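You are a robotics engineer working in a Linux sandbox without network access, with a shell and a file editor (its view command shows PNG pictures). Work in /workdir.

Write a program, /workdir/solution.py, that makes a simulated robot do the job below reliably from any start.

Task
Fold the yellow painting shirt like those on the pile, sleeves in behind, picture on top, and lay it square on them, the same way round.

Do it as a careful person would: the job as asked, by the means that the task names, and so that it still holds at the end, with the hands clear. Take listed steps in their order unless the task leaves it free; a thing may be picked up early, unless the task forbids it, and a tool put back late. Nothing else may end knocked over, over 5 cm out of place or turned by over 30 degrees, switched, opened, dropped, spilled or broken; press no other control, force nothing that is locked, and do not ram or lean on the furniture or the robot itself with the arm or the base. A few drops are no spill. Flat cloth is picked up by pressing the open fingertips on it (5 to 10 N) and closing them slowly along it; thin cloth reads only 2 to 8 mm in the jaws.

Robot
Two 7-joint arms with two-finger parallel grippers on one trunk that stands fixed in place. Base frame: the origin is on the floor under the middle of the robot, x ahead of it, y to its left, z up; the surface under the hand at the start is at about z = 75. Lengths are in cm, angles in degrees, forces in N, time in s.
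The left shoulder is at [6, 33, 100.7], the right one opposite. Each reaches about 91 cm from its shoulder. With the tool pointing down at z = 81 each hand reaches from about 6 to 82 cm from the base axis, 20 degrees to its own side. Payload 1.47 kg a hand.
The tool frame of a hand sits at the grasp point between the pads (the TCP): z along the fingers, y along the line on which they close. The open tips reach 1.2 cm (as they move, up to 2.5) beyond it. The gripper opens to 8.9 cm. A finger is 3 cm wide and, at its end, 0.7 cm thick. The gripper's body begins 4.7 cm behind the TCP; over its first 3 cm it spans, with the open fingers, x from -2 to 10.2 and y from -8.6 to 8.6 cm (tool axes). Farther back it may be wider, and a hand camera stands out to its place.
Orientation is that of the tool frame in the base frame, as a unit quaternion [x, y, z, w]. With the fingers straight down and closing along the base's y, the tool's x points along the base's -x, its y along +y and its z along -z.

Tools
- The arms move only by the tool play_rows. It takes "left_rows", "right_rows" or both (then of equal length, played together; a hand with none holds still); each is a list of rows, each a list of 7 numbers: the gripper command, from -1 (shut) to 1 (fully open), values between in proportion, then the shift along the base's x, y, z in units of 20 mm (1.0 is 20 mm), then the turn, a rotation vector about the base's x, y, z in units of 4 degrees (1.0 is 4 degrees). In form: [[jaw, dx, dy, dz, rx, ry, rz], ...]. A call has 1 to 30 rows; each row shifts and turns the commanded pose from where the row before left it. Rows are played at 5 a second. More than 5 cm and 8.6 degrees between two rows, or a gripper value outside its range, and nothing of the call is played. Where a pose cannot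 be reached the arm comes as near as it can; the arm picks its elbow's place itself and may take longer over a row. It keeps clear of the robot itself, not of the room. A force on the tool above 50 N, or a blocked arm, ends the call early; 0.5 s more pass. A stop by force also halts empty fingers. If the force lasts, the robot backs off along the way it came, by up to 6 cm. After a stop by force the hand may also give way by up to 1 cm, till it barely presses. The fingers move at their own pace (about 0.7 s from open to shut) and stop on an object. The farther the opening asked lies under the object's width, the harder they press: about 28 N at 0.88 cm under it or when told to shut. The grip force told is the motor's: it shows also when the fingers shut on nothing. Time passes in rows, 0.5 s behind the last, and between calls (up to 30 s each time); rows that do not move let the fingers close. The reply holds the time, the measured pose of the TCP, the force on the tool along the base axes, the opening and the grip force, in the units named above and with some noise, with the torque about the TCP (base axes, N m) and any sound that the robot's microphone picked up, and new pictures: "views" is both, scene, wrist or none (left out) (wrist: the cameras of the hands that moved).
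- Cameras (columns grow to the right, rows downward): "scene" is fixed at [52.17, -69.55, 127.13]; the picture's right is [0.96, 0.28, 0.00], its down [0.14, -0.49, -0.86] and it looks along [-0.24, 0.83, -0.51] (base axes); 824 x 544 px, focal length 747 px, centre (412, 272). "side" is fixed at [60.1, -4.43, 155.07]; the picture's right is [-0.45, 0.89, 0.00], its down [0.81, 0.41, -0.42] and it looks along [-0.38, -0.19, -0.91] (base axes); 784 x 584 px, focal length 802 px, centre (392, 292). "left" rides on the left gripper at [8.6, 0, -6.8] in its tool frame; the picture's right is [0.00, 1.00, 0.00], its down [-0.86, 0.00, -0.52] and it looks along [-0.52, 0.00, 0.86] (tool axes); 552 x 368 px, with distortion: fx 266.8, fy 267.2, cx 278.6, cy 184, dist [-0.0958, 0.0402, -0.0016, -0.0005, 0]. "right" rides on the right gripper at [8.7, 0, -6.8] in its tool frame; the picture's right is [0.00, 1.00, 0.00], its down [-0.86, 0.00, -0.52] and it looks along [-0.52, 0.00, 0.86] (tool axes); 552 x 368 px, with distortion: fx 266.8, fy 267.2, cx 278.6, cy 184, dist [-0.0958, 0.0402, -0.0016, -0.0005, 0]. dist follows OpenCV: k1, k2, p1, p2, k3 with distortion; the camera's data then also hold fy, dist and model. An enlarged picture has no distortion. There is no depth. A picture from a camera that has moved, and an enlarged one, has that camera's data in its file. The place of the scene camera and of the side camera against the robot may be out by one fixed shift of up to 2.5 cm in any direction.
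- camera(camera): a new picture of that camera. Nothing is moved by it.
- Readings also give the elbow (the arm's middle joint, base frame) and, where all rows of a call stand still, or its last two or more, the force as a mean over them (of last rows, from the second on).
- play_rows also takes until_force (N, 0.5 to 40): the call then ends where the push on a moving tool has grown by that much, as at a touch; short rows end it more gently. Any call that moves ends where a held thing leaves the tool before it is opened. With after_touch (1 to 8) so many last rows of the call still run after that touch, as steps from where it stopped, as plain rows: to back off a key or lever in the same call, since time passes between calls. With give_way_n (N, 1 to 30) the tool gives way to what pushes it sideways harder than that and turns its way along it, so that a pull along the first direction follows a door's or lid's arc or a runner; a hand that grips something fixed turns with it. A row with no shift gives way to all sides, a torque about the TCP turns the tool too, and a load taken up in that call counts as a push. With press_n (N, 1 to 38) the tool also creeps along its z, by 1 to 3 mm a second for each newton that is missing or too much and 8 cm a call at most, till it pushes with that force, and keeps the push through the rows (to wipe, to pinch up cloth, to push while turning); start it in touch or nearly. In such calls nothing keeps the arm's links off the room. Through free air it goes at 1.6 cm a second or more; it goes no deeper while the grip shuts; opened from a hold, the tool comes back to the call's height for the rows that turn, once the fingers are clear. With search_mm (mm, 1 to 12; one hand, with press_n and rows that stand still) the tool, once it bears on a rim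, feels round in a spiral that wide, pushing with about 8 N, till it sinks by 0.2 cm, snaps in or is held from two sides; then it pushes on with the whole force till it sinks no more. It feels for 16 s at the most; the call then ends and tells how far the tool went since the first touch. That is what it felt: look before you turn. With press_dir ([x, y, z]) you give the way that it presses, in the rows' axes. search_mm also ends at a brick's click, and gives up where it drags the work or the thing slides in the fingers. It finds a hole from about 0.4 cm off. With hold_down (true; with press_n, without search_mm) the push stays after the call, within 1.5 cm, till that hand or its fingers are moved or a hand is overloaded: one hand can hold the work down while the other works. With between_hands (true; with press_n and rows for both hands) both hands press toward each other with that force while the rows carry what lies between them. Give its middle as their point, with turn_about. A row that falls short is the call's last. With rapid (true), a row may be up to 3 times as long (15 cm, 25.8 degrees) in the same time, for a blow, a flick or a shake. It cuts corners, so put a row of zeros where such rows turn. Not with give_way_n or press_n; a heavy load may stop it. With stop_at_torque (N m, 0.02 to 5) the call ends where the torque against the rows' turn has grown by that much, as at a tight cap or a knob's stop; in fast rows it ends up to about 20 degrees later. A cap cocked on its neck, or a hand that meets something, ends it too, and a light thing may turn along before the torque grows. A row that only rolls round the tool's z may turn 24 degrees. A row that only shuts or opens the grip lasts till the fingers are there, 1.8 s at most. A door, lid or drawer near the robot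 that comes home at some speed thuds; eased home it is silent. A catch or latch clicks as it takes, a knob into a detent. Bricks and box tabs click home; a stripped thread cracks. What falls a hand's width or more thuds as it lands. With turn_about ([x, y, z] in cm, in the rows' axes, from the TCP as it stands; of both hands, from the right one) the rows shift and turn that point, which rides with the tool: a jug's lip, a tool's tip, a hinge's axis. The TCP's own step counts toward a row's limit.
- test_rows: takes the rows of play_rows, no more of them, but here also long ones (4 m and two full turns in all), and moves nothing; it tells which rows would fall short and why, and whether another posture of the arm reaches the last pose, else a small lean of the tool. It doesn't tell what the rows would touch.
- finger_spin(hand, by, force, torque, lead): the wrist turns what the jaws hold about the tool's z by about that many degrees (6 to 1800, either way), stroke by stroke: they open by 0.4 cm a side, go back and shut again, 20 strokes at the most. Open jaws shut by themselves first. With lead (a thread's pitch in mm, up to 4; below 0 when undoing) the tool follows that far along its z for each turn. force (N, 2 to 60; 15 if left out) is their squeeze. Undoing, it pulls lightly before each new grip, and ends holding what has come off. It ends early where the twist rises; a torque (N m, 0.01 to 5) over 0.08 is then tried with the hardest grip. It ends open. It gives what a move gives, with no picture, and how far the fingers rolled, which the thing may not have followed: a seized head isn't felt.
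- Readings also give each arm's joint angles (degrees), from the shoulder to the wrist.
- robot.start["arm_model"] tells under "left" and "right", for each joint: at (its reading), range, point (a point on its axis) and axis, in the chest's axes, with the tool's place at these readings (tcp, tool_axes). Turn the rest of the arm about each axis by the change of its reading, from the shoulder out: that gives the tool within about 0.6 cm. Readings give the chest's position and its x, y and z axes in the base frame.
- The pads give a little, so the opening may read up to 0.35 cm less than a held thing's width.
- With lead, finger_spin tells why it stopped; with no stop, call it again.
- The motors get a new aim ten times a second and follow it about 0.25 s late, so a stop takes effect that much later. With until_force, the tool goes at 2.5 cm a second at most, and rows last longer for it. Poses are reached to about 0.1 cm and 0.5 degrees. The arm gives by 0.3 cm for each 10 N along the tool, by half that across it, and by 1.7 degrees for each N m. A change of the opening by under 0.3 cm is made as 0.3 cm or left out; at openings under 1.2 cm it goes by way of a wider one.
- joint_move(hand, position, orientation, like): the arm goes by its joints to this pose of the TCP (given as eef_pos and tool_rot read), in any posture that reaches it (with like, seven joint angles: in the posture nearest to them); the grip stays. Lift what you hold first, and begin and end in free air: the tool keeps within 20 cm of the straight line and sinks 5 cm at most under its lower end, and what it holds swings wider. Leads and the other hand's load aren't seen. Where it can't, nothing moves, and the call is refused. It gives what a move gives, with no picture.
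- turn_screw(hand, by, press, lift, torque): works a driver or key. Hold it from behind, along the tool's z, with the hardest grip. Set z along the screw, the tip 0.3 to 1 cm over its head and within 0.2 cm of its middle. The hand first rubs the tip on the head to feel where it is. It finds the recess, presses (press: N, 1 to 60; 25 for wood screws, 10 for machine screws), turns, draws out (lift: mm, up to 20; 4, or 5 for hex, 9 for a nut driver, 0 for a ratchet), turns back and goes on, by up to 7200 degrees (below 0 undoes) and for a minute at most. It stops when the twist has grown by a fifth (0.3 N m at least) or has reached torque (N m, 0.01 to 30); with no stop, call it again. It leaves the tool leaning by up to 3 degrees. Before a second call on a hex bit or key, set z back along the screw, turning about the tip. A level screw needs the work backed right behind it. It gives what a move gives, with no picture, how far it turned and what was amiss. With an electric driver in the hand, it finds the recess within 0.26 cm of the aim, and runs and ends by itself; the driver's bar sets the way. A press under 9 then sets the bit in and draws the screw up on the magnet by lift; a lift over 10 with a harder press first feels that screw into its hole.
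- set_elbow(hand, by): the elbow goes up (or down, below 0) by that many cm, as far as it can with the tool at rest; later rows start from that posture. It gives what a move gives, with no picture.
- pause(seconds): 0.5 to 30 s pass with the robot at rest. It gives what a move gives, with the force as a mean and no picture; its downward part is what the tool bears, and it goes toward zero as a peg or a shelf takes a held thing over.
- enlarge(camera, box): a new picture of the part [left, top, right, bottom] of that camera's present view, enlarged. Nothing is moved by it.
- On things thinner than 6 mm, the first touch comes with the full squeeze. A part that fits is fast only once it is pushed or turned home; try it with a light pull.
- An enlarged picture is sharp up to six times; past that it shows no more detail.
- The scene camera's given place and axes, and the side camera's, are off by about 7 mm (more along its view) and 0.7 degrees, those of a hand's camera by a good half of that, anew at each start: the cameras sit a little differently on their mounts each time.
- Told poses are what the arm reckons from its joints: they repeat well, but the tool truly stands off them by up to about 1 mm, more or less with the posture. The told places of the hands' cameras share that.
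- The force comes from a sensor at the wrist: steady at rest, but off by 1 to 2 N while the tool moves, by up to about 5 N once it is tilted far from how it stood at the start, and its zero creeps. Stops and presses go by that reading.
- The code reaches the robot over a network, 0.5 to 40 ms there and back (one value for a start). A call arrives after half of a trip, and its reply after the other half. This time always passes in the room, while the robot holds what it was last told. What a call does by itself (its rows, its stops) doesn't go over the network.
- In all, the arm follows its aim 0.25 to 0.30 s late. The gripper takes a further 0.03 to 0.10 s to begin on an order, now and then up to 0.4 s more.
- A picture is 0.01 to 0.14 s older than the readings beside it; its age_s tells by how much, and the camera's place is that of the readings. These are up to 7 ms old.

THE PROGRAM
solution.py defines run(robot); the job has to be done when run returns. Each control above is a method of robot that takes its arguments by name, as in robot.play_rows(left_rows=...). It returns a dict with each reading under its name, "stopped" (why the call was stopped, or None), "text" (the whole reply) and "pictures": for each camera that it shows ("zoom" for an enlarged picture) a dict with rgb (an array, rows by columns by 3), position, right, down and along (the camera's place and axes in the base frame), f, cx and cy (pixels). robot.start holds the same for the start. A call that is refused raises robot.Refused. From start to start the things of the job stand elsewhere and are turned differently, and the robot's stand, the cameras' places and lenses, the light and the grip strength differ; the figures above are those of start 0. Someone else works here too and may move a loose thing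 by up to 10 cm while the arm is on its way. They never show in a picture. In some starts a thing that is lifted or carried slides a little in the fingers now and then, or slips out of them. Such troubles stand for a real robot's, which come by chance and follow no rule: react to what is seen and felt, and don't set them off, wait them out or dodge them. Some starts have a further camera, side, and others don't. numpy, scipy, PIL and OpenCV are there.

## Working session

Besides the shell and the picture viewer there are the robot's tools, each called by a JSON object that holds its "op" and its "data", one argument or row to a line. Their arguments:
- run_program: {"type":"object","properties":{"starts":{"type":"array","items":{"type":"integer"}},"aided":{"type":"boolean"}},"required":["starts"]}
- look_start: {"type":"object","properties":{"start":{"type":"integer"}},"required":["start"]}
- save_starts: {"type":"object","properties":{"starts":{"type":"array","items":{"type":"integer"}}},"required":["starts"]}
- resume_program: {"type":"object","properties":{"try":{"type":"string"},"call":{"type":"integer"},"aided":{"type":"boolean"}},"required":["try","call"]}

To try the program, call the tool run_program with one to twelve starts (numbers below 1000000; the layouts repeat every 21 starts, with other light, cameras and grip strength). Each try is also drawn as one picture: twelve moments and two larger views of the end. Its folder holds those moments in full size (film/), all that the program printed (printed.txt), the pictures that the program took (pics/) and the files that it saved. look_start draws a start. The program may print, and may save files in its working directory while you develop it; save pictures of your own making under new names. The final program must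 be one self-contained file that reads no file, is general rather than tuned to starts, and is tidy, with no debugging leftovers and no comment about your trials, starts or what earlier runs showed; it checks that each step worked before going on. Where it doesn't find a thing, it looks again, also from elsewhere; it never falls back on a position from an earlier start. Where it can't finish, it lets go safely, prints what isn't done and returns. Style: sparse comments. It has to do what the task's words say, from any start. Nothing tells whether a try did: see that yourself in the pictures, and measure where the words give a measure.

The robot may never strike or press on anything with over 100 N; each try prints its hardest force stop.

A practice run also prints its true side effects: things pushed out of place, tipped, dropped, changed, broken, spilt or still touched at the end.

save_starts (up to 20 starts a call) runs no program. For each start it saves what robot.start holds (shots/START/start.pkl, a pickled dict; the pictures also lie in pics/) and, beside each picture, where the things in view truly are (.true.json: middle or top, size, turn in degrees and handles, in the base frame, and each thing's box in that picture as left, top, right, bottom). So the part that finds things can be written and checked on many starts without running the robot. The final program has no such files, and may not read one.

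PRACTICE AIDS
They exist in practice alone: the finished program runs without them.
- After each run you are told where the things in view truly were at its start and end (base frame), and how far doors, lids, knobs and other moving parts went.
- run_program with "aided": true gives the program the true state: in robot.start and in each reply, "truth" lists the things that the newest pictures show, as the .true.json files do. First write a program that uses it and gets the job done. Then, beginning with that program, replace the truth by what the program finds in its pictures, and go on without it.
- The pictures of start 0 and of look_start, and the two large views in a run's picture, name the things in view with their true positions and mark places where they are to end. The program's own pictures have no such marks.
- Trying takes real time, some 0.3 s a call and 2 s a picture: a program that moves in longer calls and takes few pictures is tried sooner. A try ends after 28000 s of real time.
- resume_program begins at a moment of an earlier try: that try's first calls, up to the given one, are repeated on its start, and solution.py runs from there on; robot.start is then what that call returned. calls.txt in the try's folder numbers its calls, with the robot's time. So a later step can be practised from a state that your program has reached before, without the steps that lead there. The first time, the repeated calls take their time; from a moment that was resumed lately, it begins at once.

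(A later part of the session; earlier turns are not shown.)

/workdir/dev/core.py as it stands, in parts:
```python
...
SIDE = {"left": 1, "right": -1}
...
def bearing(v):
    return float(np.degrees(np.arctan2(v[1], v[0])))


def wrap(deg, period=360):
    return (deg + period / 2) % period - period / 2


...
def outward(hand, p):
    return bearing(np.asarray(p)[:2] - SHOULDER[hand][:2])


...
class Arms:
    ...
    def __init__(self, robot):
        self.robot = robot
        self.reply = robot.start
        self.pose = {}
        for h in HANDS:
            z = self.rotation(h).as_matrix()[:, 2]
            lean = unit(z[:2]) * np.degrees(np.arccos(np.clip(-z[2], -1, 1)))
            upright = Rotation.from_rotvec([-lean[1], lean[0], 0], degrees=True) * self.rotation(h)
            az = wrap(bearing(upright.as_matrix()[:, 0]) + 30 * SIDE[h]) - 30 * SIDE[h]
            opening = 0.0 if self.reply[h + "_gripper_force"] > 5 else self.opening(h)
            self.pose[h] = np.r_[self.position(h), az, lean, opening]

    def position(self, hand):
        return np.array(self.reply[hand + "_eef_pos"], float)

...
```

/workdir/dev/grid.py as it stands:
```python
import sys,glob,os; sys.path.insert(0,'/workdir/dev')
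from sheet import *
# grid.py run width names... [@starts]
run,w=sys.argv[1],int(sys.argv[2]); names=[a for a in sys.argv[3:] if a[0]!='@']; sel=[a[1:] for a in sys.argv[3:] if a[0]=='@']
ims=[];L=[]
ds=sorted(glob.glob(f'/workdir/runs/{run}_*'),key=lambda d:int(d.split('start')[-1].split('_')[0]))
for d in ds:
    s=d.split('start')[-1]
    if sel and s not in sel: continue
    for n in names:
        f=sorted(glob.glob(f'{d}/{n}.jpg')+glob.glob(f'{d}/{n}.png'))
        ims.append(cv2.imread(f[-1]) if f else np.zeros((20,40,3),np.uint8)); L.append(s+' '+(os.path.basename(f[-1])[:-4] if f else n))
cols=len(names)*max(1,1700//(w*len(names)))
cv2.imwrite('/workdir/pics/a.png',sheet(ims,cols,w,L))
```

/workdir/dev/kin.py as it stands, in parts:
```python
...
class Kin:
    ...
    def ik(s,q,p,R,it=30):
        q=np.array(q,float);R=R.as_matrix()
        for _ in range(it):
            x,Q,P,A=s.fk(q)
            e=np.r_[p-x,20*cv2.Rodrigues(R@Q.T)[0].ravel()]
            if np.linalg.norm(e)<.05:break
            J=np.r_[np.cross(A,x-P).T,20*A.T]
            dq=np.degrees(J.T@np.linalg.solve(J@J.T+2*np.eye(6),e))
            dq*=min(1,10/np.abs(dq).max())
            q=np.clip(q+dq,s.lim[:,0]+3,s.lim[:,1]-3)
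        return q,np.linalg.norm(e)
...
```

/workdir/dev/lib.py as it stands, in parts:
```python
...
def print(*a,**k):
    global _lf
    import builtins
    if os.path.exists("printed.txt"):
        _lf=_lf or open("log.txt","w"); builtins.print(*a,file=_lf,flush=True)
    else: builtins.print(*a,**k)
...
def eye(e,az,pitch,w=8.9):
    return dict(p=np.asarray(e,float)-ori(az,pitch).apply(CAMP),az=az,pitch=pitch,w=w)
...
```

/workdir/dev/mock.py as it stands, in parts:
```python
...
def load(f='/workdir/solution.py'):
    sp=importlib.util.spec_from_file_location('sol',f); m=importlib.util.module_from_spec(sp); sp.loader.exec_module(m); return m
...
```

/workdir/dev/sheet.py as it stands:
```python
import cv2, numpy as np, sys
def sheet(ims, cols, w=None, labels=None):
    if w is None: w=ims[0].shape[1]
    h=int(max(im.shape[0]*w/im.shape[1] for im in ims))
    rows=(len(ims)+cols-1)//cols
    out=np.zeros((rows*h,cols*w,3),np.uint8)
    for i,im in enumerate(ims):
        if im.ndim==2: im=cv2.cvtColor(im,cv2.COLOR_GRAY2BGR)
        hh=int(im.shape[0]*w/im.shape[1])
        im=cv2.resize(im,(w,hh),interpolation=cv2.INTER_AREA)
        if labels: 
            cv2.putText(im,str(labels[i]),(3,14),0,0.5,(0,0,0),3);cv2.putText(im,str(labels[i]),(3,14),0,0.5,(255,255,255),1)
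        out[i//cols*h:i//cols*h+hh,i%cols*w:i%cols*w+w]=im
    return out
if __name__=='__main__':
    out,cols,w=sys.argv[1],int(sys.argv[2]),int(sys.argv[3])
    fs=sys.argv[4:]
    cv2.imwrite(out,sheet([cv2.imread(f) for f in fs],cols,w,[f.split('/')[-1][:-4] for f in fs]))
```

```bash
cd /workdir; python3 - <<'E'
import pickle
for s in range(40):
    d=pickle.load(open(f'shots/{s}/start.pkl','rb'))
    L,R=d['left_joint angles'],d['right_joint angles']
    if L[6]>-100 or R[6]>-100 or abs(d['left_tool_rot'][1])<.99 or abs(d['right_tool_rot'][1])<.99 or s<2: print(s,L,R,d['left_tool_rot'],d['right_tool_rot'],d['right_eef_pos'])
E
cat runs/007_start8/calls.txt; python3 - <<'E'
s=open('/workdir/dev/kin.py').read()
s=s.replace("            dq*=min(1,10","            if _<2:\n                N=np.eye(7)-np.linalg.pinv(J)@J; dq+=N@np.array([0,0,-q[2]*.15,0,-q[4]*.15,0,0])\n            dq*=min(1,10")
open('/workdir/dev/kin.py','w').write(s)
E
```

```text
0 [14.5, 16.4, 24.7, 85.5, -7.0, 79.7, -140.4] [61.1, -39.8, -41.8, 127.3, -25.4, 85.2, -151.2] [0.0, 1.0, 0.002, 0.0] [-0.002, 1.0, -0.002, -0.001] [40.07, -30.91, 105.05]
1 [16.8, 2.3, 12.6, 95.0, -0.5, 82.8, -150.5] [70.7, -27.6, -59.8, 119.6, -24.3, 76.4, -160.0] [-0.001, 1.0, 0.0, -0.001] [0.0, 1.0, 0.0, 0.0] [47.66, -33.51, 102.02]
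2 [5.7, 19.1, 32.4, 83.2, -10.2, 80.6, -141.6] [-64.1, -37.9, 47.9, 121.6, 27.1, 86.4, 155.1] [-0.001, 1.0, 0.0, 0.0] [-0.002, 1.0, -0.001, -0.001] [42.62, -32.11, 106.03]
3 [-65.8, -32.1, 37.7, 124.6, 19.1, 82.2, 144.8] [30.9, 17.3, 10.8, 81.8, -3.0, 81.3, -138.1] [-0.001, 1.0, 0.0, 0.0] [0.002, 1.0, 0.001, -0.002] [49.21, 2.99, 104.85]
4 [33.6, -9.1, 6.4, 111.3, 1.0, 77.7, -140.2] [-67.6, -23.0, 45.1, 120.8, 16.5, 76.4, 151.1] [-0.001, 1.0, 0.0, 0.0] [0.0, 1.0, 0.0, 0.0] [44.79, -42.84, 103.6]
8 [39.8, -13.5, -1.7, 114.9, -0.4, 78.6, -141.8] [-65.4, -40.0, 50.8, 127.5, 30.2, 81.6, 152.9] [0.0, 1.0, 0.0, 0.0] [-0.002, 1.0, -0.001, 0.001] [42.6, -32.26, 102.29]
12 [24.5, 7.6, 15.4, 94.0, -2.1, 78.7, -139.8] [-63.3, -41.8, 37.1, 118.5, 23.9, 96.4, 149.0] [0.0, 1.0, 0.0, 0.0] [0.0, 1.0, 0.0, 0.0] [38.1, -35.3, 111.48]
16 [32.9, 9.0, 7.6, 94.1, -1.2, 77.0, -139.3] [-75.0, -21.1, 50.3, 123.2, 16.9, 71.4, 147.7] [-0.001, 1.0, 0.0, 0.0] [0.0, 1.0, 0.0, 0.0] [45.09, -45.55, 100.7]
18 [27.7, -0.4, 5.7, 107.5, 0.0, 72.9, -146.6] [-60.2, -10.1, 39.5, 103.6, 6.4, 84.3, 158.1] [0.0, 1.0, 0.0, 0.0] [-0.001, 1.0, 0.0, 0.0] [48.09, -45.31, 109.83]
23 [24.5, 6.3, 13.7, 85.4, -1.5, 88.5, -141.9] [-77.5, -24.2, 48.3, 124.0, 18.6, 73.5, 142.8] [0.0, 1.0, 0.0, 0.0] [0.0, 1.0, 0.0, 0.0] [43.3, -47.26, 101.53]
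24 [-59.5, -30.0, 34.1, 117.3, 16.3, 88.3, 150.4] [21.6, 11.9, 17.4, 87.1, -3.7, 81.4, -140.9] [0.0, 1.0, 0.0, 0.0] [-0.001, 1.0, 0.0, 0.001] [48.96, -0.95, 106.21]
25 [26.9, 4.7, 9.6, 108.5, -0.8, 66.9, -143.2] [-68.2, -25.1, 42.8, 110.1, 16.8, 88.8, 151.4] [-0.001, 1.0, 0.0, 0.0] [-0.001, 1.0, 0.0, 0.0] [43.97, -41.48, 110.95]
31 [-74.6, -23.9, 41.3, 114.8, 15.6, 83.8, 142.4] [34.6, 11.4, 7.7, 87.6, -1.6, 81.2, -137.6] [0.001, 1.0, 0.0, 0.001] [0.0, 1.0, -0.001, 0.0] [46.2, 2.3, 106.08]
33 [10.9, 16.8, 27.2, 90.9, -7.8, 74.3, -140.8] [-68.1, -23.6, 34.7, 121.3, 13.5, 79.0, 141.7] [0.0, 1.0, 0.0, -0.001] [0.001, 1.0, 0.002, -0.001] [40.38, -49.68, 105.33]
37 [22.5, 4.6, 14.1, 108.7, -1.2, 66.9, -143.0] [-68.5, -23.6, 35.9, 124.0, 14.0, 75.9, 141.6] [0.0, 1.0, 0.0, 0.0] [0.0, 1.0, 0.0, 0.0] [40.59, -49.61, 103.51]
1 2.4 s play_rows
```

```bash
cd /workdir; python3 - <<'E'
s=open('dev/core.py').read()
s=s.replace("            az = wrap(bearing(upright.as_matrix()[:, 0]) + 30 * SIDE[h]) - 30 * SIDE[h]\n","            wound = outward(h, self.position(h)) + SIDE[h] * self.reply[h + \"_joint angles\"][6]\n            az = wound + wrap(bearing(upright.as_matrix()[:, 0]) - wound)\n")
open('dev/core.py','w').write(s)
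E
cat dev/core.py dev/dbg.py dev/e3.py > solution.py; python3 dev/mock.py 0 1 5 7 8 9 11 17 19 20 | grep -E '^(==|!!|EXC)' | cut -c1-150 | uniq | head -30
```

```text
===== 0
===== 1
===== 5
===== 7
===== 8
===== 9
===== 11
===== 17
===== 19
===== 20
```

{"op": "run_program", "data": {
  "starts": [0,1,5,7,8,9,11,17,19,20],
  "aided": true
}}

```text
start 0: the program ran to its end; ended at 124 s after 37 calls; force stops 0; side effects: none; picture: runs/008_start0/film.png
truly, at the start (base frame, cm): yellow painting shirt middle [46.1, -20.8, 77.6], its own corners (two of the hem, then the upper outer ends) [[47.7, -21.8, 75.1], [45.5, -15.5, 75.1], [44.0, -11.5, 75.5], [51.2, -29.3, 75.1]], the middle of its top edge [48.2, -9.5, 75.1], 24% lying open; folded painting shirt middle [36.0, -58.2, 78.1], turned -95.0 degrees; folded painting shirt middle [37.0, -58.3, 76.0], turned -98.0 degrees
truly, at the end (base frame, cm): yellow painting shirt middle [44.3, -12.4, 75.6], its own corners (two of the hem, then the upper outer ends) [[47.3, -37.9, 75.5], [34.0, -23.4, 75.6], [30.4, 9.1, 75.7], [67.2, -16.7, 75.1]], the middle of its top edge [53.3, 3.9, 75.4], 79% lying open

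start 1: the program ran to its end; ended at 122 s after 37 calls; force stops 0; side effects: none; picture: runs/008_start1/film.png
truly, at the start (base frame, cm): yellow painting shirt middle [50.0, -8.1, 77.6], its own corners (two of the hem, then the upper outer ends) [[51.8, -8.5, 75.1], [47.6, -3.3, 75.1], [44.9, 0.0, 75.5], [57.5, -14.4, 75.1]], the middle of its top edge [48.3, 3.3, 75.1], 24% lying open; folded painting shirt middle [37.6, -41.8, 78.1], turned -69.0 degrees; folded painting shirt middle [38.4, -40.9, 76.0], turned -72.0 degrees
truly, at the end (base frame, cm): yellow painting shirt middle [42.3, 0.4, 76.1], its own corners (two of the hem, then the upper outer ends) [[36.6, -22.8, 75.8], [51.6, -15.5, 75.6], [45.1, 7.1, 75.1], [40.3, 3.4, 77.5]], the middle of its top edge [36.5, 9.6, 75.2], 59% lying open

start 5: the program ran to its end; ended at 114 s after 37 calls; force stops 0; side effects: none; picture: runs/008_start5/film.png
truly, at the start (base frame, cm): yellow painting shirt middle [57.0, -15.6, 77.6], its own corners (two of the hem, then the upper outer ends) [[58.7, -16.5, 75.1], [55.8, -10.4, 75.1], [54.0, -6.6, 75.5], [62.9, -23.6, 75.1]], the middle of its top edge [58.0, -4.2, 75.1], 24% lying open; folded painting shirt middle [41.9, -52.3, 78.1], turned -77.0 degrees; folded painting shirt middle [42.9, -51.0, 76.0], turned -79.0 degrees
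truly, at the end (base frame, cm): yellow painting shirt middle [40.5, -3.9, 75.8], its own corners (two of the hem, then the upper outer ends) [[53.5, -19.3, 75.2], [33.7, -26.9, 76.0], [46.1, -0.8, 75.5], [52.0, 14.6, 75.9]], the middle of its top edge [31.5, 12.3, 75.2], 62% lying open

start 7: the program ran to its end; ended at 142 s after 41 calls; force stops 0; side effects: none; picture: runs/008_start7/film.png
truly, at the start (base frame, cm): yellow painting shirt middle [51.5, 2.8, 77.6], its own corners (two of the hem, then the upper outer ends) [[53.2, 2.1, 75.1], [50.0, 7.9, 75.1], [47.9, 11.6, 75.5], [57.9, -4.8, 75.1]], the middle of its top edge [51.8, 14.3, 75.1], 24% lying open; folded painting shirt middle [45.2, -34.8, 78.1], turned -83.0 degrees; folded painting shirt middle [46.4, -33.9, 76.0], turned -85.0 degrees
truly, at the end (base frame, cm): yellow painting shirt middle [47.8, 8.8, 76.0], its own corners (two of the hem, then the upper outer ends) [[51.4, -8.5, 76.3], [38.6, -4.0, 75.4], [32.1, 23.2, 75.2], [64.6, 2.1, 75.1]], the middle of its top edge [54.8, 24.6, 75.6], 67% lying open; folded painting shirt middle [45.2, -34.8, 78.1], turned -83.0 degrees; folded painting shirt middle [46.4, -33.9, 76.0], turned -85.0 degrees

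start 8: the program ran to its end; ended at 119 s after 37 calls; force stops 0; side effects: none; picture: runs/008_start8/film.png
truly, at the start (base frame, cm): yellow painting shirt middle [38.5, -8.7, 77.6], its own corners (two of the hem, then the upper outer ends) [[39.9, -10.1, 75.1], [39.1, -3.4, 75.1], [38.5, 0.8, 75.5], [41.7, -18.1, 75.1]], the middle of its top edge [43.1, 1.8, 75.1], 24% lying open; folded painting shirt middle [48.8, -54.3, 78.1], turned -96.0 degrees; folded painting shirt middle [49.8, -54.6, 76.0], turned -99.0 degrees
truly, at the end (base frame, cm): yellow painting shirt middle [51.6, -9.6, 75.4], its own corners (two of the hem, then the upper outer ends) [[30.6, -25.4, 75.3], [29.9, 6.2, 75.9], [60.0, 10.2, 75.1], [61.7, -29.5, 75.1]], the middle of its top edge [71.4, -9.3, 75.2], 96% lying open

start 9: the program ran to its end; ended at 124 s after 37 calls; force stops 0; side effects: none; picture: runs/008_start9/film.png
truly, at the start (base frame, cm): yellow painting shirt middle [48.9, 2.9, 77.6], its own corners (two of the hem, then the upper outer ends) [[50.8, 3.0, 75.1], [45.3, 6.8, 75.1], [41.9, 9.2, 75.5], [58.0, -1.1, 75.1]], the middle of its top edge [44.2, 13.3, 75.1], 24% lying open; folded painting shirt middle [44.8, -38.0, 78.1], turned -102.0 degrees; folded painting shirt middle [45.8, -38.1, 76.0], turned -105.0 degrees
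truly, at the end (base frame, cm): yellow painting shirt middle [51.3, 6.4, 75.5], its own corners (two of the hem, then the upper outer ends) [[29.9, -8.3, 75.2], [29.8, 20.8, 77.4], [65.0, 20.9, 76.2], [63.4, -8.8, 75.1]], the middle of its top edge [70.5, 5.9, 75.2], 86% lying open; folded painting shirt middle [44.8, -38.0, 78.1], turned -102.0 degrees; folded painting shirt middle [45.8, -38.1, 76.0], turned -105.0 degrees

start 11: the program ran to its end; ended at 69 s after 21 calls; force stops 0; side effects: none; picture: runs/008_start11/film.png
truly, at the start (base frame, cm): yellow painting shirt middle [59.0, 11.9, 77.6], its own corners (two of the hem, then the upper outer ends) [[60.9, 12.0, 75.1], [55.5, 16.0, 75.1], [52.2, 18.5, 75.5], [67.9, 7.6, 75.1]], the middle of its top edge [54.6, 22.5, 75.1], 24% lying open; folded painting shirt middle [62.6, -22.8, 78.1], turned -106.0 degrees; folded painting shirt middle [63.5, -22.7, 76.0], turned -108.0 degrees
truly, at the end (base frame, cm): yellow painting shirt middle [57.5, 42.2, 73.6], its own corners (two of the hem, then the upper outer ends) [[57.4, 35.3, 75.2], [67.5, 37.4, 80.4], [33.4, 39.5, 75.8], [72.4, 46.4, 60.1]], the middle of its top edge [49.6, 48.0, 62.6], 34% lying open
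EXC Trouble('reach')

start 17: the program ran to its end; ended at 121 s after 39 calls; force stops 0; side effects: none; picture: runs/008_start17/film.png
truly, at the start (base frame, cm): yellow painting shirt middle [54.3, -10.6, 77.6], its own corners (two of the hem, then the upper outer ends) [[56.0, -11.2, 75.1], [52.5, -5.5, 75.1], [50.3, -1.9, 75.5], [61.0, -17.8, 75.1]], the middle of its top edge [54.0, 0.9, 75.1], 24% lying open; folded painting shirt middle [48.2, -43.4, 78.1], turned -82.0 degrees; folded painting shirt middle [49.4, -42.4, 76.0], turned -85.0 degrees
truly, at the end (base frame, cm): yellow painting shirt middle [56.1, -17.7, 76.8], its own corners (two of the hem, then the upper outer ends) [[30.7, -18.2, 75.7], [55.2, -24.0, 77.0], [52.6, -20.3, 75.1], [65.5, -23.3, 79.4]], the middle of its top edge [60.0, -13.0, 75.2], 32% lying open

start 19: the program ran to its end; ended at 117 s after 37 calls; force stops 0; side effects: none; picture: runs/008_start19/film.png
truly, at the start (base frame, cm): yellow painting shirt middle [49.5, -11.5, 77.6], its own corners (two of the hem, then the upper outer ends) [[51.2, -12.2, 75.1], [48.0, -6.4, 75.1], [46.0, -2.7, 75.5], [55.8, -19.1, 75.1]], the middle of its top edge [49.9, 0.0, 75.1], 24% lying open; folded painting shirt middle [37.9, -39.9, 78.1], turned -86.0 degrees; folded painting shirt middle [39.1, -39.2, 76.0], turned -88.0 degrees
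truly, at the end (base frame, cm): yellow painting shirt middle [47.9, 2.3, 75.7], its own corners (two of the hem, then the upper outer ends) [[29.5, -11.4, 75.2], [48.9, -17.5, 75.2], [73.2, 0.5, 75.8], [32.6, 19.2, 76.1]], the middle of its top edge [55.7, 17.3, 76.4], 78% lying open; folded painting shirt middle [37.9, -39.9, 78.1], turned -86.0 degrees; folded painting shirt middle [39.1, -39.2, 76.0], turned -88.0 degrees

start 20: the program ran to its end; ended at 125 s after 39 calls; force stops 0; side effects: none; picture: runs/008_start20/film.png
truly, at the start (base frame, cm): yellow painting shirt middle [45.9, 4.6, 77.6], its own corners (two of the hem, then the upper outer ends) [[47.5, 3.6, 75.1], [45.3, 9.9, 75.1], [44.0, 13.9, 75.5], [50.8, -4.0, 75.1]], the middle of its top edge [48.3, 15.8, 75.1], 24% lying open; folded painting shirt middle [46.5, -22.1, 78.1], turned -59.0 degrees; folded painting shirt middle [47.0, -21.6, 76.0], turned -61.0 degrees
truly, at the end (base frame, cm): yellow painting shirt middle [55.4, 34.7, 76.5], its own corners (two of the hem, then the upper outer ends) [[59.2, 29.0, 78.1], [32.1, 35.6, 76.7], [62.1, 44.8, 76.0], [53.2, 27.2, 75.1]], the middle of its top edge [68.2, 42.1, 75.4], 38% lying open; folded painting shirt middle [46.5, -22.1, 78.1], turned -59.0 degrees
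```

```bash
cd /workdir; python3 dev/grid.py 008 170 v01 v02 v03 v04 v05; grep -v LOOK runs/008_start8/log.txt | cut -c1-215 | sed -n 4,14p; grep -hE '^(width|by truth|table)' runs/008_start{0,1,5,7,8,9,11,17,19,20}/log.txt | cut -c1-12 | tr '\n' ' ' | sed 's/table/\ntable/g'
```

```text
pinch {'left': (array([40.4,  3.1, 77.5]), -84, array([ 0., -0.])), 'right': (array([ 43. , -20.5,  77.5]), -84, array([ 0., -0.]))}
#6 pinch t=12.6(+4.8,20r) R=33 |l [40.5  3.  77.9] e=0.2 F[ 0.2 -0.2  0.2] w=3.95 J[32,16,9,132,-5,32,-40] |r [ 43.  -20.6  77.8] e=0.1 F[0.1 0.1 0.7] w=4.0 J[-83,-30,105,142,49,40,67] 
#7 pinch t=21.6(+9.0,12r) R=157 |l [40.7  2.9 77.7] e=0.2 F[-0.5 -0.2  7.1] w=0.53 J[32,17,9,131,-5,32,-39] |r [ 43.1 -20.6  77.8] e=0.1 F[-0.4  0.6  5.6] w=0.39 J[-83,-31,105,142,50,40,67] 
#8 lay t=24.5(+2.9,11r) R=194 |l [ 59.9   2.7 120.6] e=0.5 F[ 0.8 -0.1  0.3] w=0.53 J[24,23,8,53,-4,87,-60] |r [ 59.9 -20.1 120.8] e=0.3 F[-0.1  0.1 -0.2] w=0.39 J[-126,-31,105,54,36,105,87] 
#9 lay t=27.2(+2.7,20r) R=222 |l [ 59.9   6.9 120.7] e=11.3 F[ 0.2 -2.4  0.5] w=0.48 J[19,14,8,66,0,80,-64] |r [ 59.9 -24.4 120.7] e=11.4 F[-0.1  2.3  0.1] w=0.39 J[-126,-30,103,58,34,104,82] STOP stopped in row 7 (
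width 30.350118022106393
#11 lay t=32.2(+5.0,19r) R=283 |l [30.   6.4 86.8] e=0.1 F[ 0.1 -0.2  0.2] w=4.96 J[31,-20,20,158,0,31,-40] |r [ 30.  -24.   86.9] e=0.1 F[-0.3 -0.1 -0.3] w=5.01 J[-41,-52,60,155,40,74,76] 
#12 look t=35.9(+3.7,16r) R=290 |l [ 33.1  45.  113.1] e=0.2 F[ 0.1 -0.1 -0.1] w=4.96 J[-13,-34,-7,120,-4,93,5] |r [ 44.6 -11.7 131.9] e=0.0 F[0.2 0.3 0.1] w=8.88 J[-21,-8,42,68,8,100,-5] 
by truth
pinch {'left': (array([67.4, -1.1, 77.6]), 47, array([5.5, 5.8])), 'right': (array([ 54.4, -25.2,  77.5]), 62, array([0., 0.]))}
#14 pinch t=40.3(+4.4,18r) R=300 |l [67.5 -1.1 77.9] e=0.1 F[ 0.   0.3 -0.3] w=4.09 J[23,61,16,56,-25,64,88] |r [ 54.3 -25.2  77.9] e=0.1 F[-0.2  0.1  0.4] w=3.95 J[-20,24,29,124,-19,37,-38] 

table 18.600 width 31.790 width 41.120 width 28.450 width 40.380 
table 19.0 2 width 24.330 width 35.470 width 38.890 width 30.731 
table 23.600 width 31.950 by truth width 34.180 width 27.332 width 38.460 
table 28.799 width 31.520 width 36.670 width 52.960 width 53.000 
table 18.799 width 30.350 by truth width 30.980 width 37.040 by truth width 30.541 
table 18.799 width 24.990 width 52.721 width 37.270 by truth width 28.970 
table 28.799 width 26.540 width 49.020 
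table 23.600 width 35.480 width 27.573 width 38.660 width 37.700 
table 18.0 3 width 32.220 width 40.380 width 25.720 width 37.570 
table 18.399 width 32.980 width 25.908 by truth width 33.630 width 42.064 
```

View /workdir/pics/a.png

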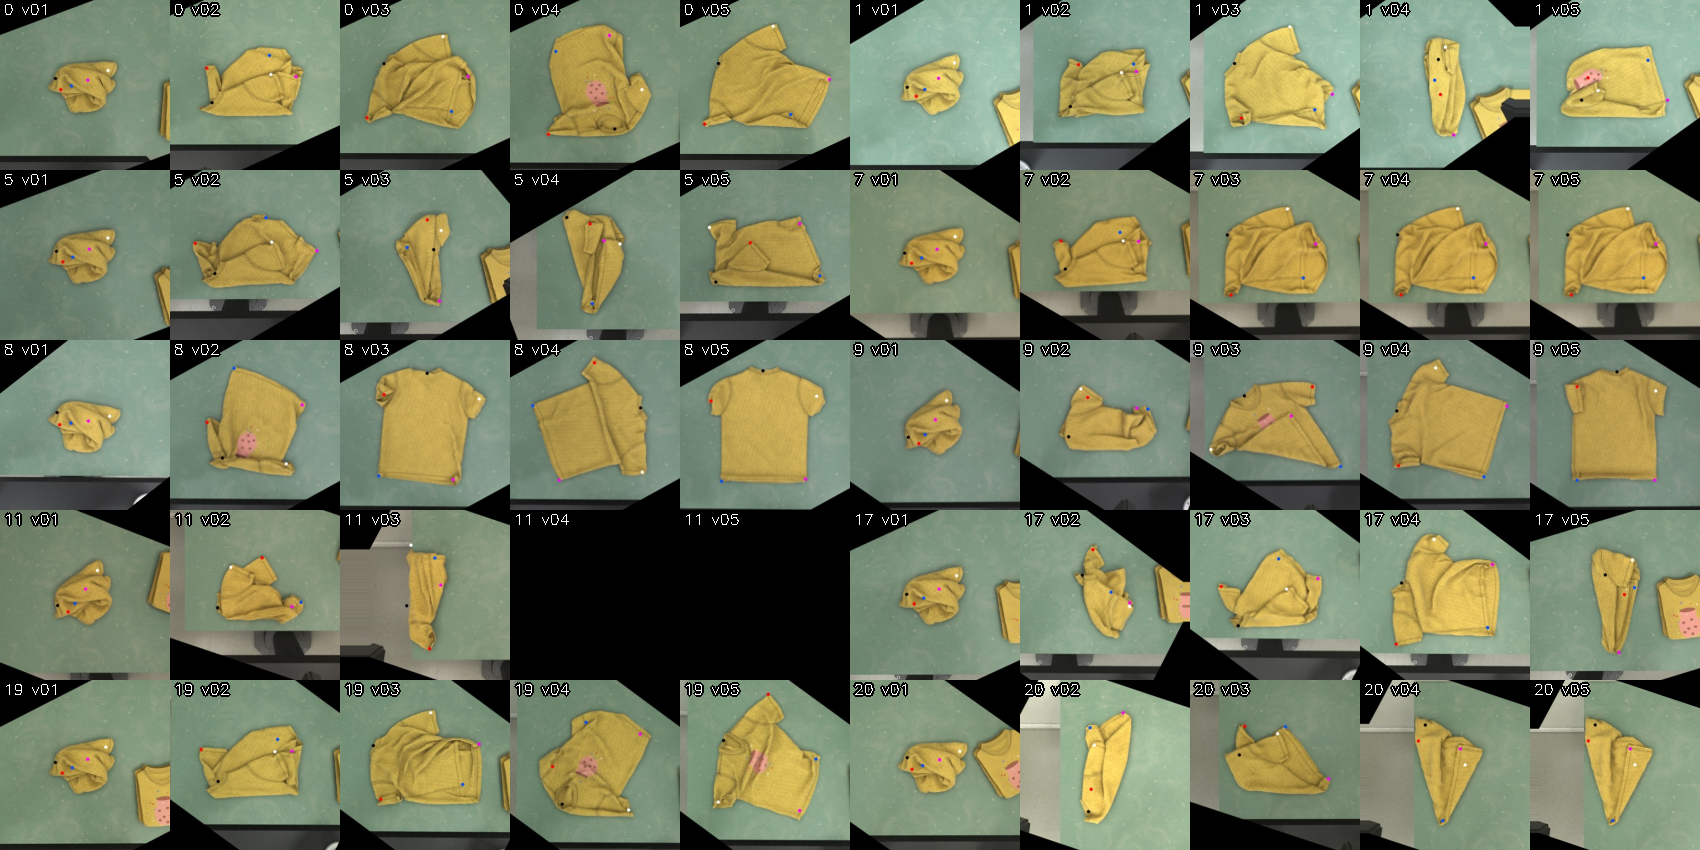

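```bash
cd /workdir && ls && cat dev/core.py
```

```text
dev
pics
runs
shots
solution.py
start0
import cv2
import numpy as np
from scipy.spatial.transform import Rotation

HANDS = ("left", "right")
SIDE = {"left": 1, "right": -1}
OTHER = {"left": "right", "right": "left"}
SHOULDER = {h: np.array([6.0, 33.0 * SIDE[h], 100.7]) for h in HANDS}
WRIST_SPAN = (25.0, 62.5)
HAND_BALLS = np.array([[0, 0, 0, 3], [0, 4.5, -5, 3], [0, -4.5, -5, 3], [8.7, 0, -7.5, 3], [-6, 0, -11, 3.5],
                       [0, 0, -10, 5.5], [0, 0, -18, 5.5], [0, 0, -26, 6.5]], float)
FULL_OPEN = 8.9
TIP = 2.45
CAMERA_AT = np.array([8.65, 0.0, -6.8])
CAMERA_TILT = 31.1
TABLE = 75.0
CELL = 0.2


class Trouble(Exception):
    pass


def unit(v):
    v = np.asarray(v, float)
    return v / max(np.linalg.norm(v), 1e-9)


def heading(deg):
    return np.array([np.cos(np.radians(deg)), np.sin(np.radians(deg))])


def bearing(v):
    return float(np.degrees(np.arctan2(v[1], v[0])))


def wrap(deg, period=360):
    return (deg + period / 2) % period - period / 2


def left_of(v):
    return np.array([-v[1], v[0]])


def dist(a, b):
    return float(np.linalg.norm(np.subtract(a, b)))


# ---------------------------------------------------------------- arms
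# A pose is [x, y, z, az, tx, ty, opening]: az is the bearing of the hand's camera side,
# (tx, ty) the lean in degrees by which the fingertips swing away from straight down.

def orientation(az, tx=0.0, ty=0.0):
    return Rotation.from_rotvec([ty, -tx, 0], degrees=True) * Rotation.from_euler("ZX", [az, 180], degrees=True)


def finger_axis(lean):
    size = np.radians(np.linalg.norm(lean))
    return np.r_[unit(lean) * np.sin(size), -np.cos(size)]


def outward(hand, p):
    return bearing(np.asarray(p)[:2] - SHOULDER[hand][:2])


def wrist_of(hand, p, lean):
    z = finger_axis(lean)
    arm = np.asarray(p) - SHOULDER[hand] - 24.7 * z
    return SHOULDER[hand] + arm - 7.6 * unit(arm - z * (arm @ z))


def strain(hand, p, lean):
    """By how much a tool pose puts the wrist too far from the shoulder, or (below 0) too near."""
    span = dist(wrist_of(hand, p, lean), SHOULDER[hand])
    return span - np.clip(span, *WRIST_SPAN)


def within_reach(hand, pose):
    """The pose, leant out or in as far as the arm needs to get there."""
    pose = pose.copy()
    out = heading(outward(hand, pose))
    now = strain(hand, pose[:3], pose[4:6])
    while now and np.linalg.norm(pose[4:6]) < 85:
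        lean = pose[4:6] + np.sign(now) * out
        then = strain(hand, pose[:3], lean)
        if abs(then) >= abs(now):
            break
        pose[4:6], now = lean, then
    return pose


def reachable(hand, p):
    return not strain(hand, p, within_reach(hand, np.r_[p, 0, 0, 0, 0.0])[4:6])


def arm_balls(hand, p, az, lean):
    """Centres and radii of balls that cover hand and forearm."""
    wrist = wrist_of(hand, p, lean)
    line = wrist - SHOULDER[hand]
    span = min(np.linalg.norm(line), 64.8)
    along = (span ** 2 + 29.8 ** 2 - 35.1 ** 2) / (2 * span)
    up = unit([0, 0, 1] - unit(line) * unit(line)[2])
    elbow = SHOULDER[hand] + unit(line) * along + up * np.sqrt(max(29.8 ** 2 - along ** 2, 0))
    forearm = [np.r_[wrist + (elbow - wrist) * t, 6.5] for t in np.linspace(0, 1, 5)]
    return np.vstack([np.c_[p + orientation(az, *lean).apply(HAND_BALLS[:, :3]), HAND_BALLS[:, 3]], forearm])


def gap(balls, others):
    apart = np.linalg.norm(balls[:, None, :3] - others[:, :3], axis=2)
    return float(np.min(apart - balls[:, 3:] - others[:, 3]))


class Arms:
    FIELDS = {"p": slice(0, 3), "xy": slice(0, 2), "z": 2, "az": 3, "lean": slice(4, 6), "w": 6}

    def __init__(self, robot):
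        self.robot = robot
        self.reply = robot.start
        self.pose = {}
        for h in HANDS:
            z = self.rotation(h).as_matrix()[:, 2]
            lean = unit(z[:2]) * np.degrees(np.arccos(np.clip(-z[2], -1, 1)))
            upright = Rotation.from_rotvec([-lean[1], lean[0], 0], degrees=True) * self.rotation(h)
            wound = outward(h, self.position(h)) + SIDE[h] * self.reply[h + "_joint angles"][6]
            az = wound + wrap(bearing(upright.as_matrix()[:, 0]) - wound)
            opening = 0.0 if self.reply[h + "_gripper_force"] > 5 else self.opening(h)
            self.pose[h] = np.r_[self.position(h), az, lean, opening]

    def position(self, hand):
        return np.array(self.reply[hand + "_eef_pos"], float)

    def rotation(self, hand):
        return Rotation.from_quat(self.reply[hand + "_tool_rot"])

    def opening(self, hand):
        return self.reply[hand + "_gripper_width"]

    def force(self, hand):
        return np.array(self.reply[hand + "_force"], float)

    def _sample(self, ways, speed):
        hands = [h for h in HANDS if any(h in way for way in ways)]
        now = {h: np.r_[self.position(h), self.pose[h][3:]] for h in hands}
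        track = {h: [] for h in hands}
        for way in ways:
            goal = {h: now[h].copy() for h in hands}
            for h in hands:
                for key, value in way.get(h, {}).items():
                    if key == "by":
                        goal[h][:3] += value
                    else:
                        goal[h][self.FIELDS[key]] = value
            count = way.get("rows", 1)
            if "rows" not in way:
                for h in hands:
                    change = within_reach(h, goal[h]) - within_reach(h, now[h])
                    shift = np.linalg.norm(change[:3]) / (way.get("speed", speed) / 5)
                    count = max(count, int(np.ceil(max(shift, np.linalg.norm(change[3:6]) / 8))))
            for h in hands:
                track[h] += [within_reach(h, now[h] + (goal[h] - now[h]) * (i + 1) / count) for i in range(count)]
            now = goal
        return track

    def _rows(self, hand, poses, scale):
        p, turn = self.position(hand), self.rotation(hand)
        rows = []
        for pose in poses:
            shift = pose[:3] - p
            shift *= min(1, scale * 4.95 / max(1e-6, np.linalg.norm(shift)))
            spin = (orientation(*pose[3:6]) * turn.inv()).as_rotvec(degrees=True)
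            spin *= min(1, scale * 8.55 / max(1e-6, np.linalg.norm(spin)))
            jaw = np.clip(2 * pose[6] / FULL_OPEN - 1, -1, 1)
            rows.append([float(v) for v in (jaw, *shift / 2, *spin / 4)])
            p, turn = p + shift, Rotation.from_rotvec(spin, degrees=True) * turn
        return rows

    def move(self, *ways, speed=24.0, **options):
        """Plays waypoints {hand: {field: value}}; tells whether all were played."""
        track = self._sample(ways, speed)
        count = len(next(iter(track.values())))
        for first in range(0, count, 30):
            part = {h: poses[first:first + 30] for h, poses in track.items()}
            rows = {h + "_rows": self._rows(h, poses, 3 if options.get("rapid") else 1) for h, poses in part.items()}
            self.reply = self.robot.play_rows(**rows, **options)
            for h, poses in part.items():
                self.pose[h] = poses[-1]
            if self.reply["stopped"]:
                return False
        return True

    def picture(self, camera, box=None):
        if box is None:
            return self.robot.camera(camera=camera)["pictures"][camera]
        return self.robot.enlarge(camera=camera, box=[int(v) for v in box])["pictures"]["zoom"]


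def both(**fields):
    return {h: dict(fields) for h in HANDS}


def parked(hand):
    return dict(xy=SHOULDER[hand][:2] + [27, 12 * SIDE[hand]], z=TABLE + 38, az=24 * SIDE[hand], lean=(0, 0))


def pinch_options(hand, spot, az, height, slack=90):
    """Poses that set both fingertips on a spot, with a cost for turning and leaning, cheapest first."""
    out = outward(hand, spot)
    options = []
    for turn in sorted(range(-180, 180, 15), key=lambda t: abs(wrap(t, 180))):
        off = wrap(az + turn - out)
        if abs(wrap(turn, 180)) > slack or abs(off) > 130:
            continue
        for size in (0, 8, -8, 15, -15, 22, -22, 29, -29, 36, -36, 43, -43):
            lean = heading(out + off) * size
            heel = 1.5 * np.r_[unit(lean) * np.cos(np.radians(size)) * min(1, abs(size) / 40), np.sin(np.radians(abs(size)))]
            p = np.r_[spot, height] - TIP * finger_axis(lean) + heel
            if size > -20 and not strain(hand, p, lean) and not strain(hand, p + [0, 0, 3], lean):
                cost = abs(wrap(turn, 180)) + 0.8 * abs(size) + 0.05 * abs(off - 30 * SIDE[hand])
                options.append((cost, dict(p=p, az=out + off, lean=lean)))
                break
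    return sorted(options, key=lambda option: option[0])


def plan_pinch(spots, height=TABLE, slack=90):
    """Cost and poses for {hand: (spot, az)}, with the two arms clear of each other."""
    options = [[(cost, {h: pose}) for cost, pose in pinch_options(h, spot, az, height, slack)]
               for h, (spot, az) in spots.items()]
    if len(options) == 1:
        return options[0][0] if options[0] else (np.inf, None)
    for cost, poses in sorted(((a + b, {**p, **q}) for a, p in options[0] for b, q in options[1]), key=lambda o: o[0])[:120]:
        if gap(*[arm_balls(h, **pose) for h, pose in poses.items()]) > 2:
            return cost, poses
    return np.inf, None


# ---------------------------------------------------------------- cameras

def project(pic, points):
    ray = np.asarray(points, float) - pic["position"]
    depth = np.maximum(ray @ pic["along"], 1e-3)
    x, y = np.clip(ray @ pic["right"] / depth, -1.6, 1.6), np.clip(ray @ pic["down"] / depth, -1.6, 1.6)
    if "dist" in pic:
        k1, k2, p1, p2, k3 = pic["dist"]
        r = x * x + y * y
        x, y = x * k + 2 * p1 * x * y + p2 * (r + 2 * x * x), y * k + p1 * (r + 2 * y * y) + 2 * p2 * x * y
    return np.stack([pic["cx"] + pic["f"] * x, pic["cy"] + pic.get("fy", pic["f"]) * y], -1)


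def colour_ratios(rgb):
    log = np.log(cv2.GaussianBlur(rgb.astype(np.float32), (0, 0), 0.8) + 4)
    return log[..., 0] - log[..., 1], log[..., 1] - log[..., 2], log[..., 1]


def disc(cm):
    size = 2 * int(round(cm / CELL)) + 1
    return cv2.getStructuringElement(cv2.MORPH_ELLIPSE, (size, size))


class View:
    """A picture redrawn as a map of a level plane; rows run along x, columns along y."""

    def __init__(self, pic, centre, height, half=45.0):
        self.pic, self.height = pic, height
        self.origin = np.asarray(centre, float)[:2] - half
        steps = np.arange(int(2 * half / CELL)) * CELL
        x, y = np.meshgrid(steps + self.origin[0], steps + self.origin[1], indexing="ij")
        self.xy = np.stack([x, y], -1)
        uv = project(pic, np.dstack([x, y, np.full_like(x, height)])).astype(np.float32)
        red, yellow, light = colour_ratios(pic["rgb"])
        lit = light > np.percentile(light, 60) - 0.85
        top = lit & (red < np.percentile(red[lit], 15))
        red, yellow = red - np.median(red[top]), yellow - np.median(yellow[top])
        layers = np.dstack([red, yellow, light, lit]).astype(np.float32)
        red, yellow, self.light, lit = np.moveaxis(cv2.remap(layers, uv[..., 0], uv[..., 1], cv2.INTER_LINEAR), -1, 0)
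        self.rgb = cv2.remap(pic["rgb"], uv[..., 0], uv[..., 1], cv2.INTER_CUBIC)
        self.cloth = (red + 0.4 * yellow > 0.33) & ((lit > 0.9) | (yellow > 0.4))
        self.seen = (lit > 0.9) | self.cloth
        self.pink = self.cloth & (red > 0.4) & (yellow < 0.2)
        self.table = self.seen & (red - 0.4 * yellow < 0.1) & ~self.cloth

    def cells(self, points):
        return (np.asarray(points) - self.origin)[..., ::-1] / CELL

    def fill(self, polygon):
        mask = np.zeros(self.cloth.shape, np.uint8)
        cv2.fillPoly(mask, [np.round(self.cells(polygon) * 16).astype(np.int32)], 1, shift=4)
        return mask

    def sample(self, layer, points):
        at = self.cells(points).astype(np.float32)
        flat = at.reshape(-1, at.shape[-2], 2)
        return cv2.remap(layer.astype(np.float32), flat[..., 0], flat[..., 1], cv2.INTER_LINEAR).reshape(at.shape[:-1])

    def outlines(self, mask, least=60.0):
        """Anticlockwise outlines of a mask's patches, largest first."""
        mask = cv2.morphologyEx(mask.astype(np.uint8), cv2.MORPH_OPEN, disc(0.4))
        found = cv2.findContours(mask, cv2.RETR_EXTERNAL, cv2.CHAIN_APPROX_NONE)[0]
        found = [c[:, 0, ::-1] * CELL + self.origin for c in found if cv2.contourArea(c) * CELL ** 2 > least]
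        return sorted((c if signed_area(c) > 0 else c[::-1] for c in found), key=signed_area, reverse=True)

    def whole(self, outline):
        rim = cv2.dilate(self.fill(outline), disc(1.2)) > cv2.dilate(self.fill(outline), disc(0.6))
        return np.count_nonzero(rim & ~self.seen) * CELL ** 2 < 1.5


def signed_area(polygon):
    x, y = np.asarray(polygon).T
    return float(x @ np.roll(y, -1) - y @ np.roll(x, -1)) / 2


def centroid(polygon):
    m = cv2.moments(np.asarray(polygon, np.float32))
    return np.array([m["m10"], m["m01"]]) / m["m00"]


def depth_in(polygon, point):
    return cv2.pointPolygonTest(np.asarray(polygon, np.float32), (float(point[0]), float(point[1])), True)


def hull(points):
    return cv2.convexHull(np.asarray(points, np.float32))[:, 0].astype(float)


def viewing_pose(hand, target, height, az=None):
    """Pose whose camera has the target in the part of its picture that the fingers leave free."""
    out = outward(hand, target)
    for back in np.arange(0, 45, 2.0):
        a = out if az is None else az
        eye = np.r_[target[:2] - back * heading(a), TABLE + height]
        lean = heading(a) * (CAMERA_TILT - 13 + np.degrees(np.arctan2(back, height)))
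        p = eye - orientation(a, *lean).apply(CAMERA_AT)
        if strain(hand, p, lean) <= 0:
            break
    return dict(p=p, az=a, lean=lean, w=FULL_OPEN)
```

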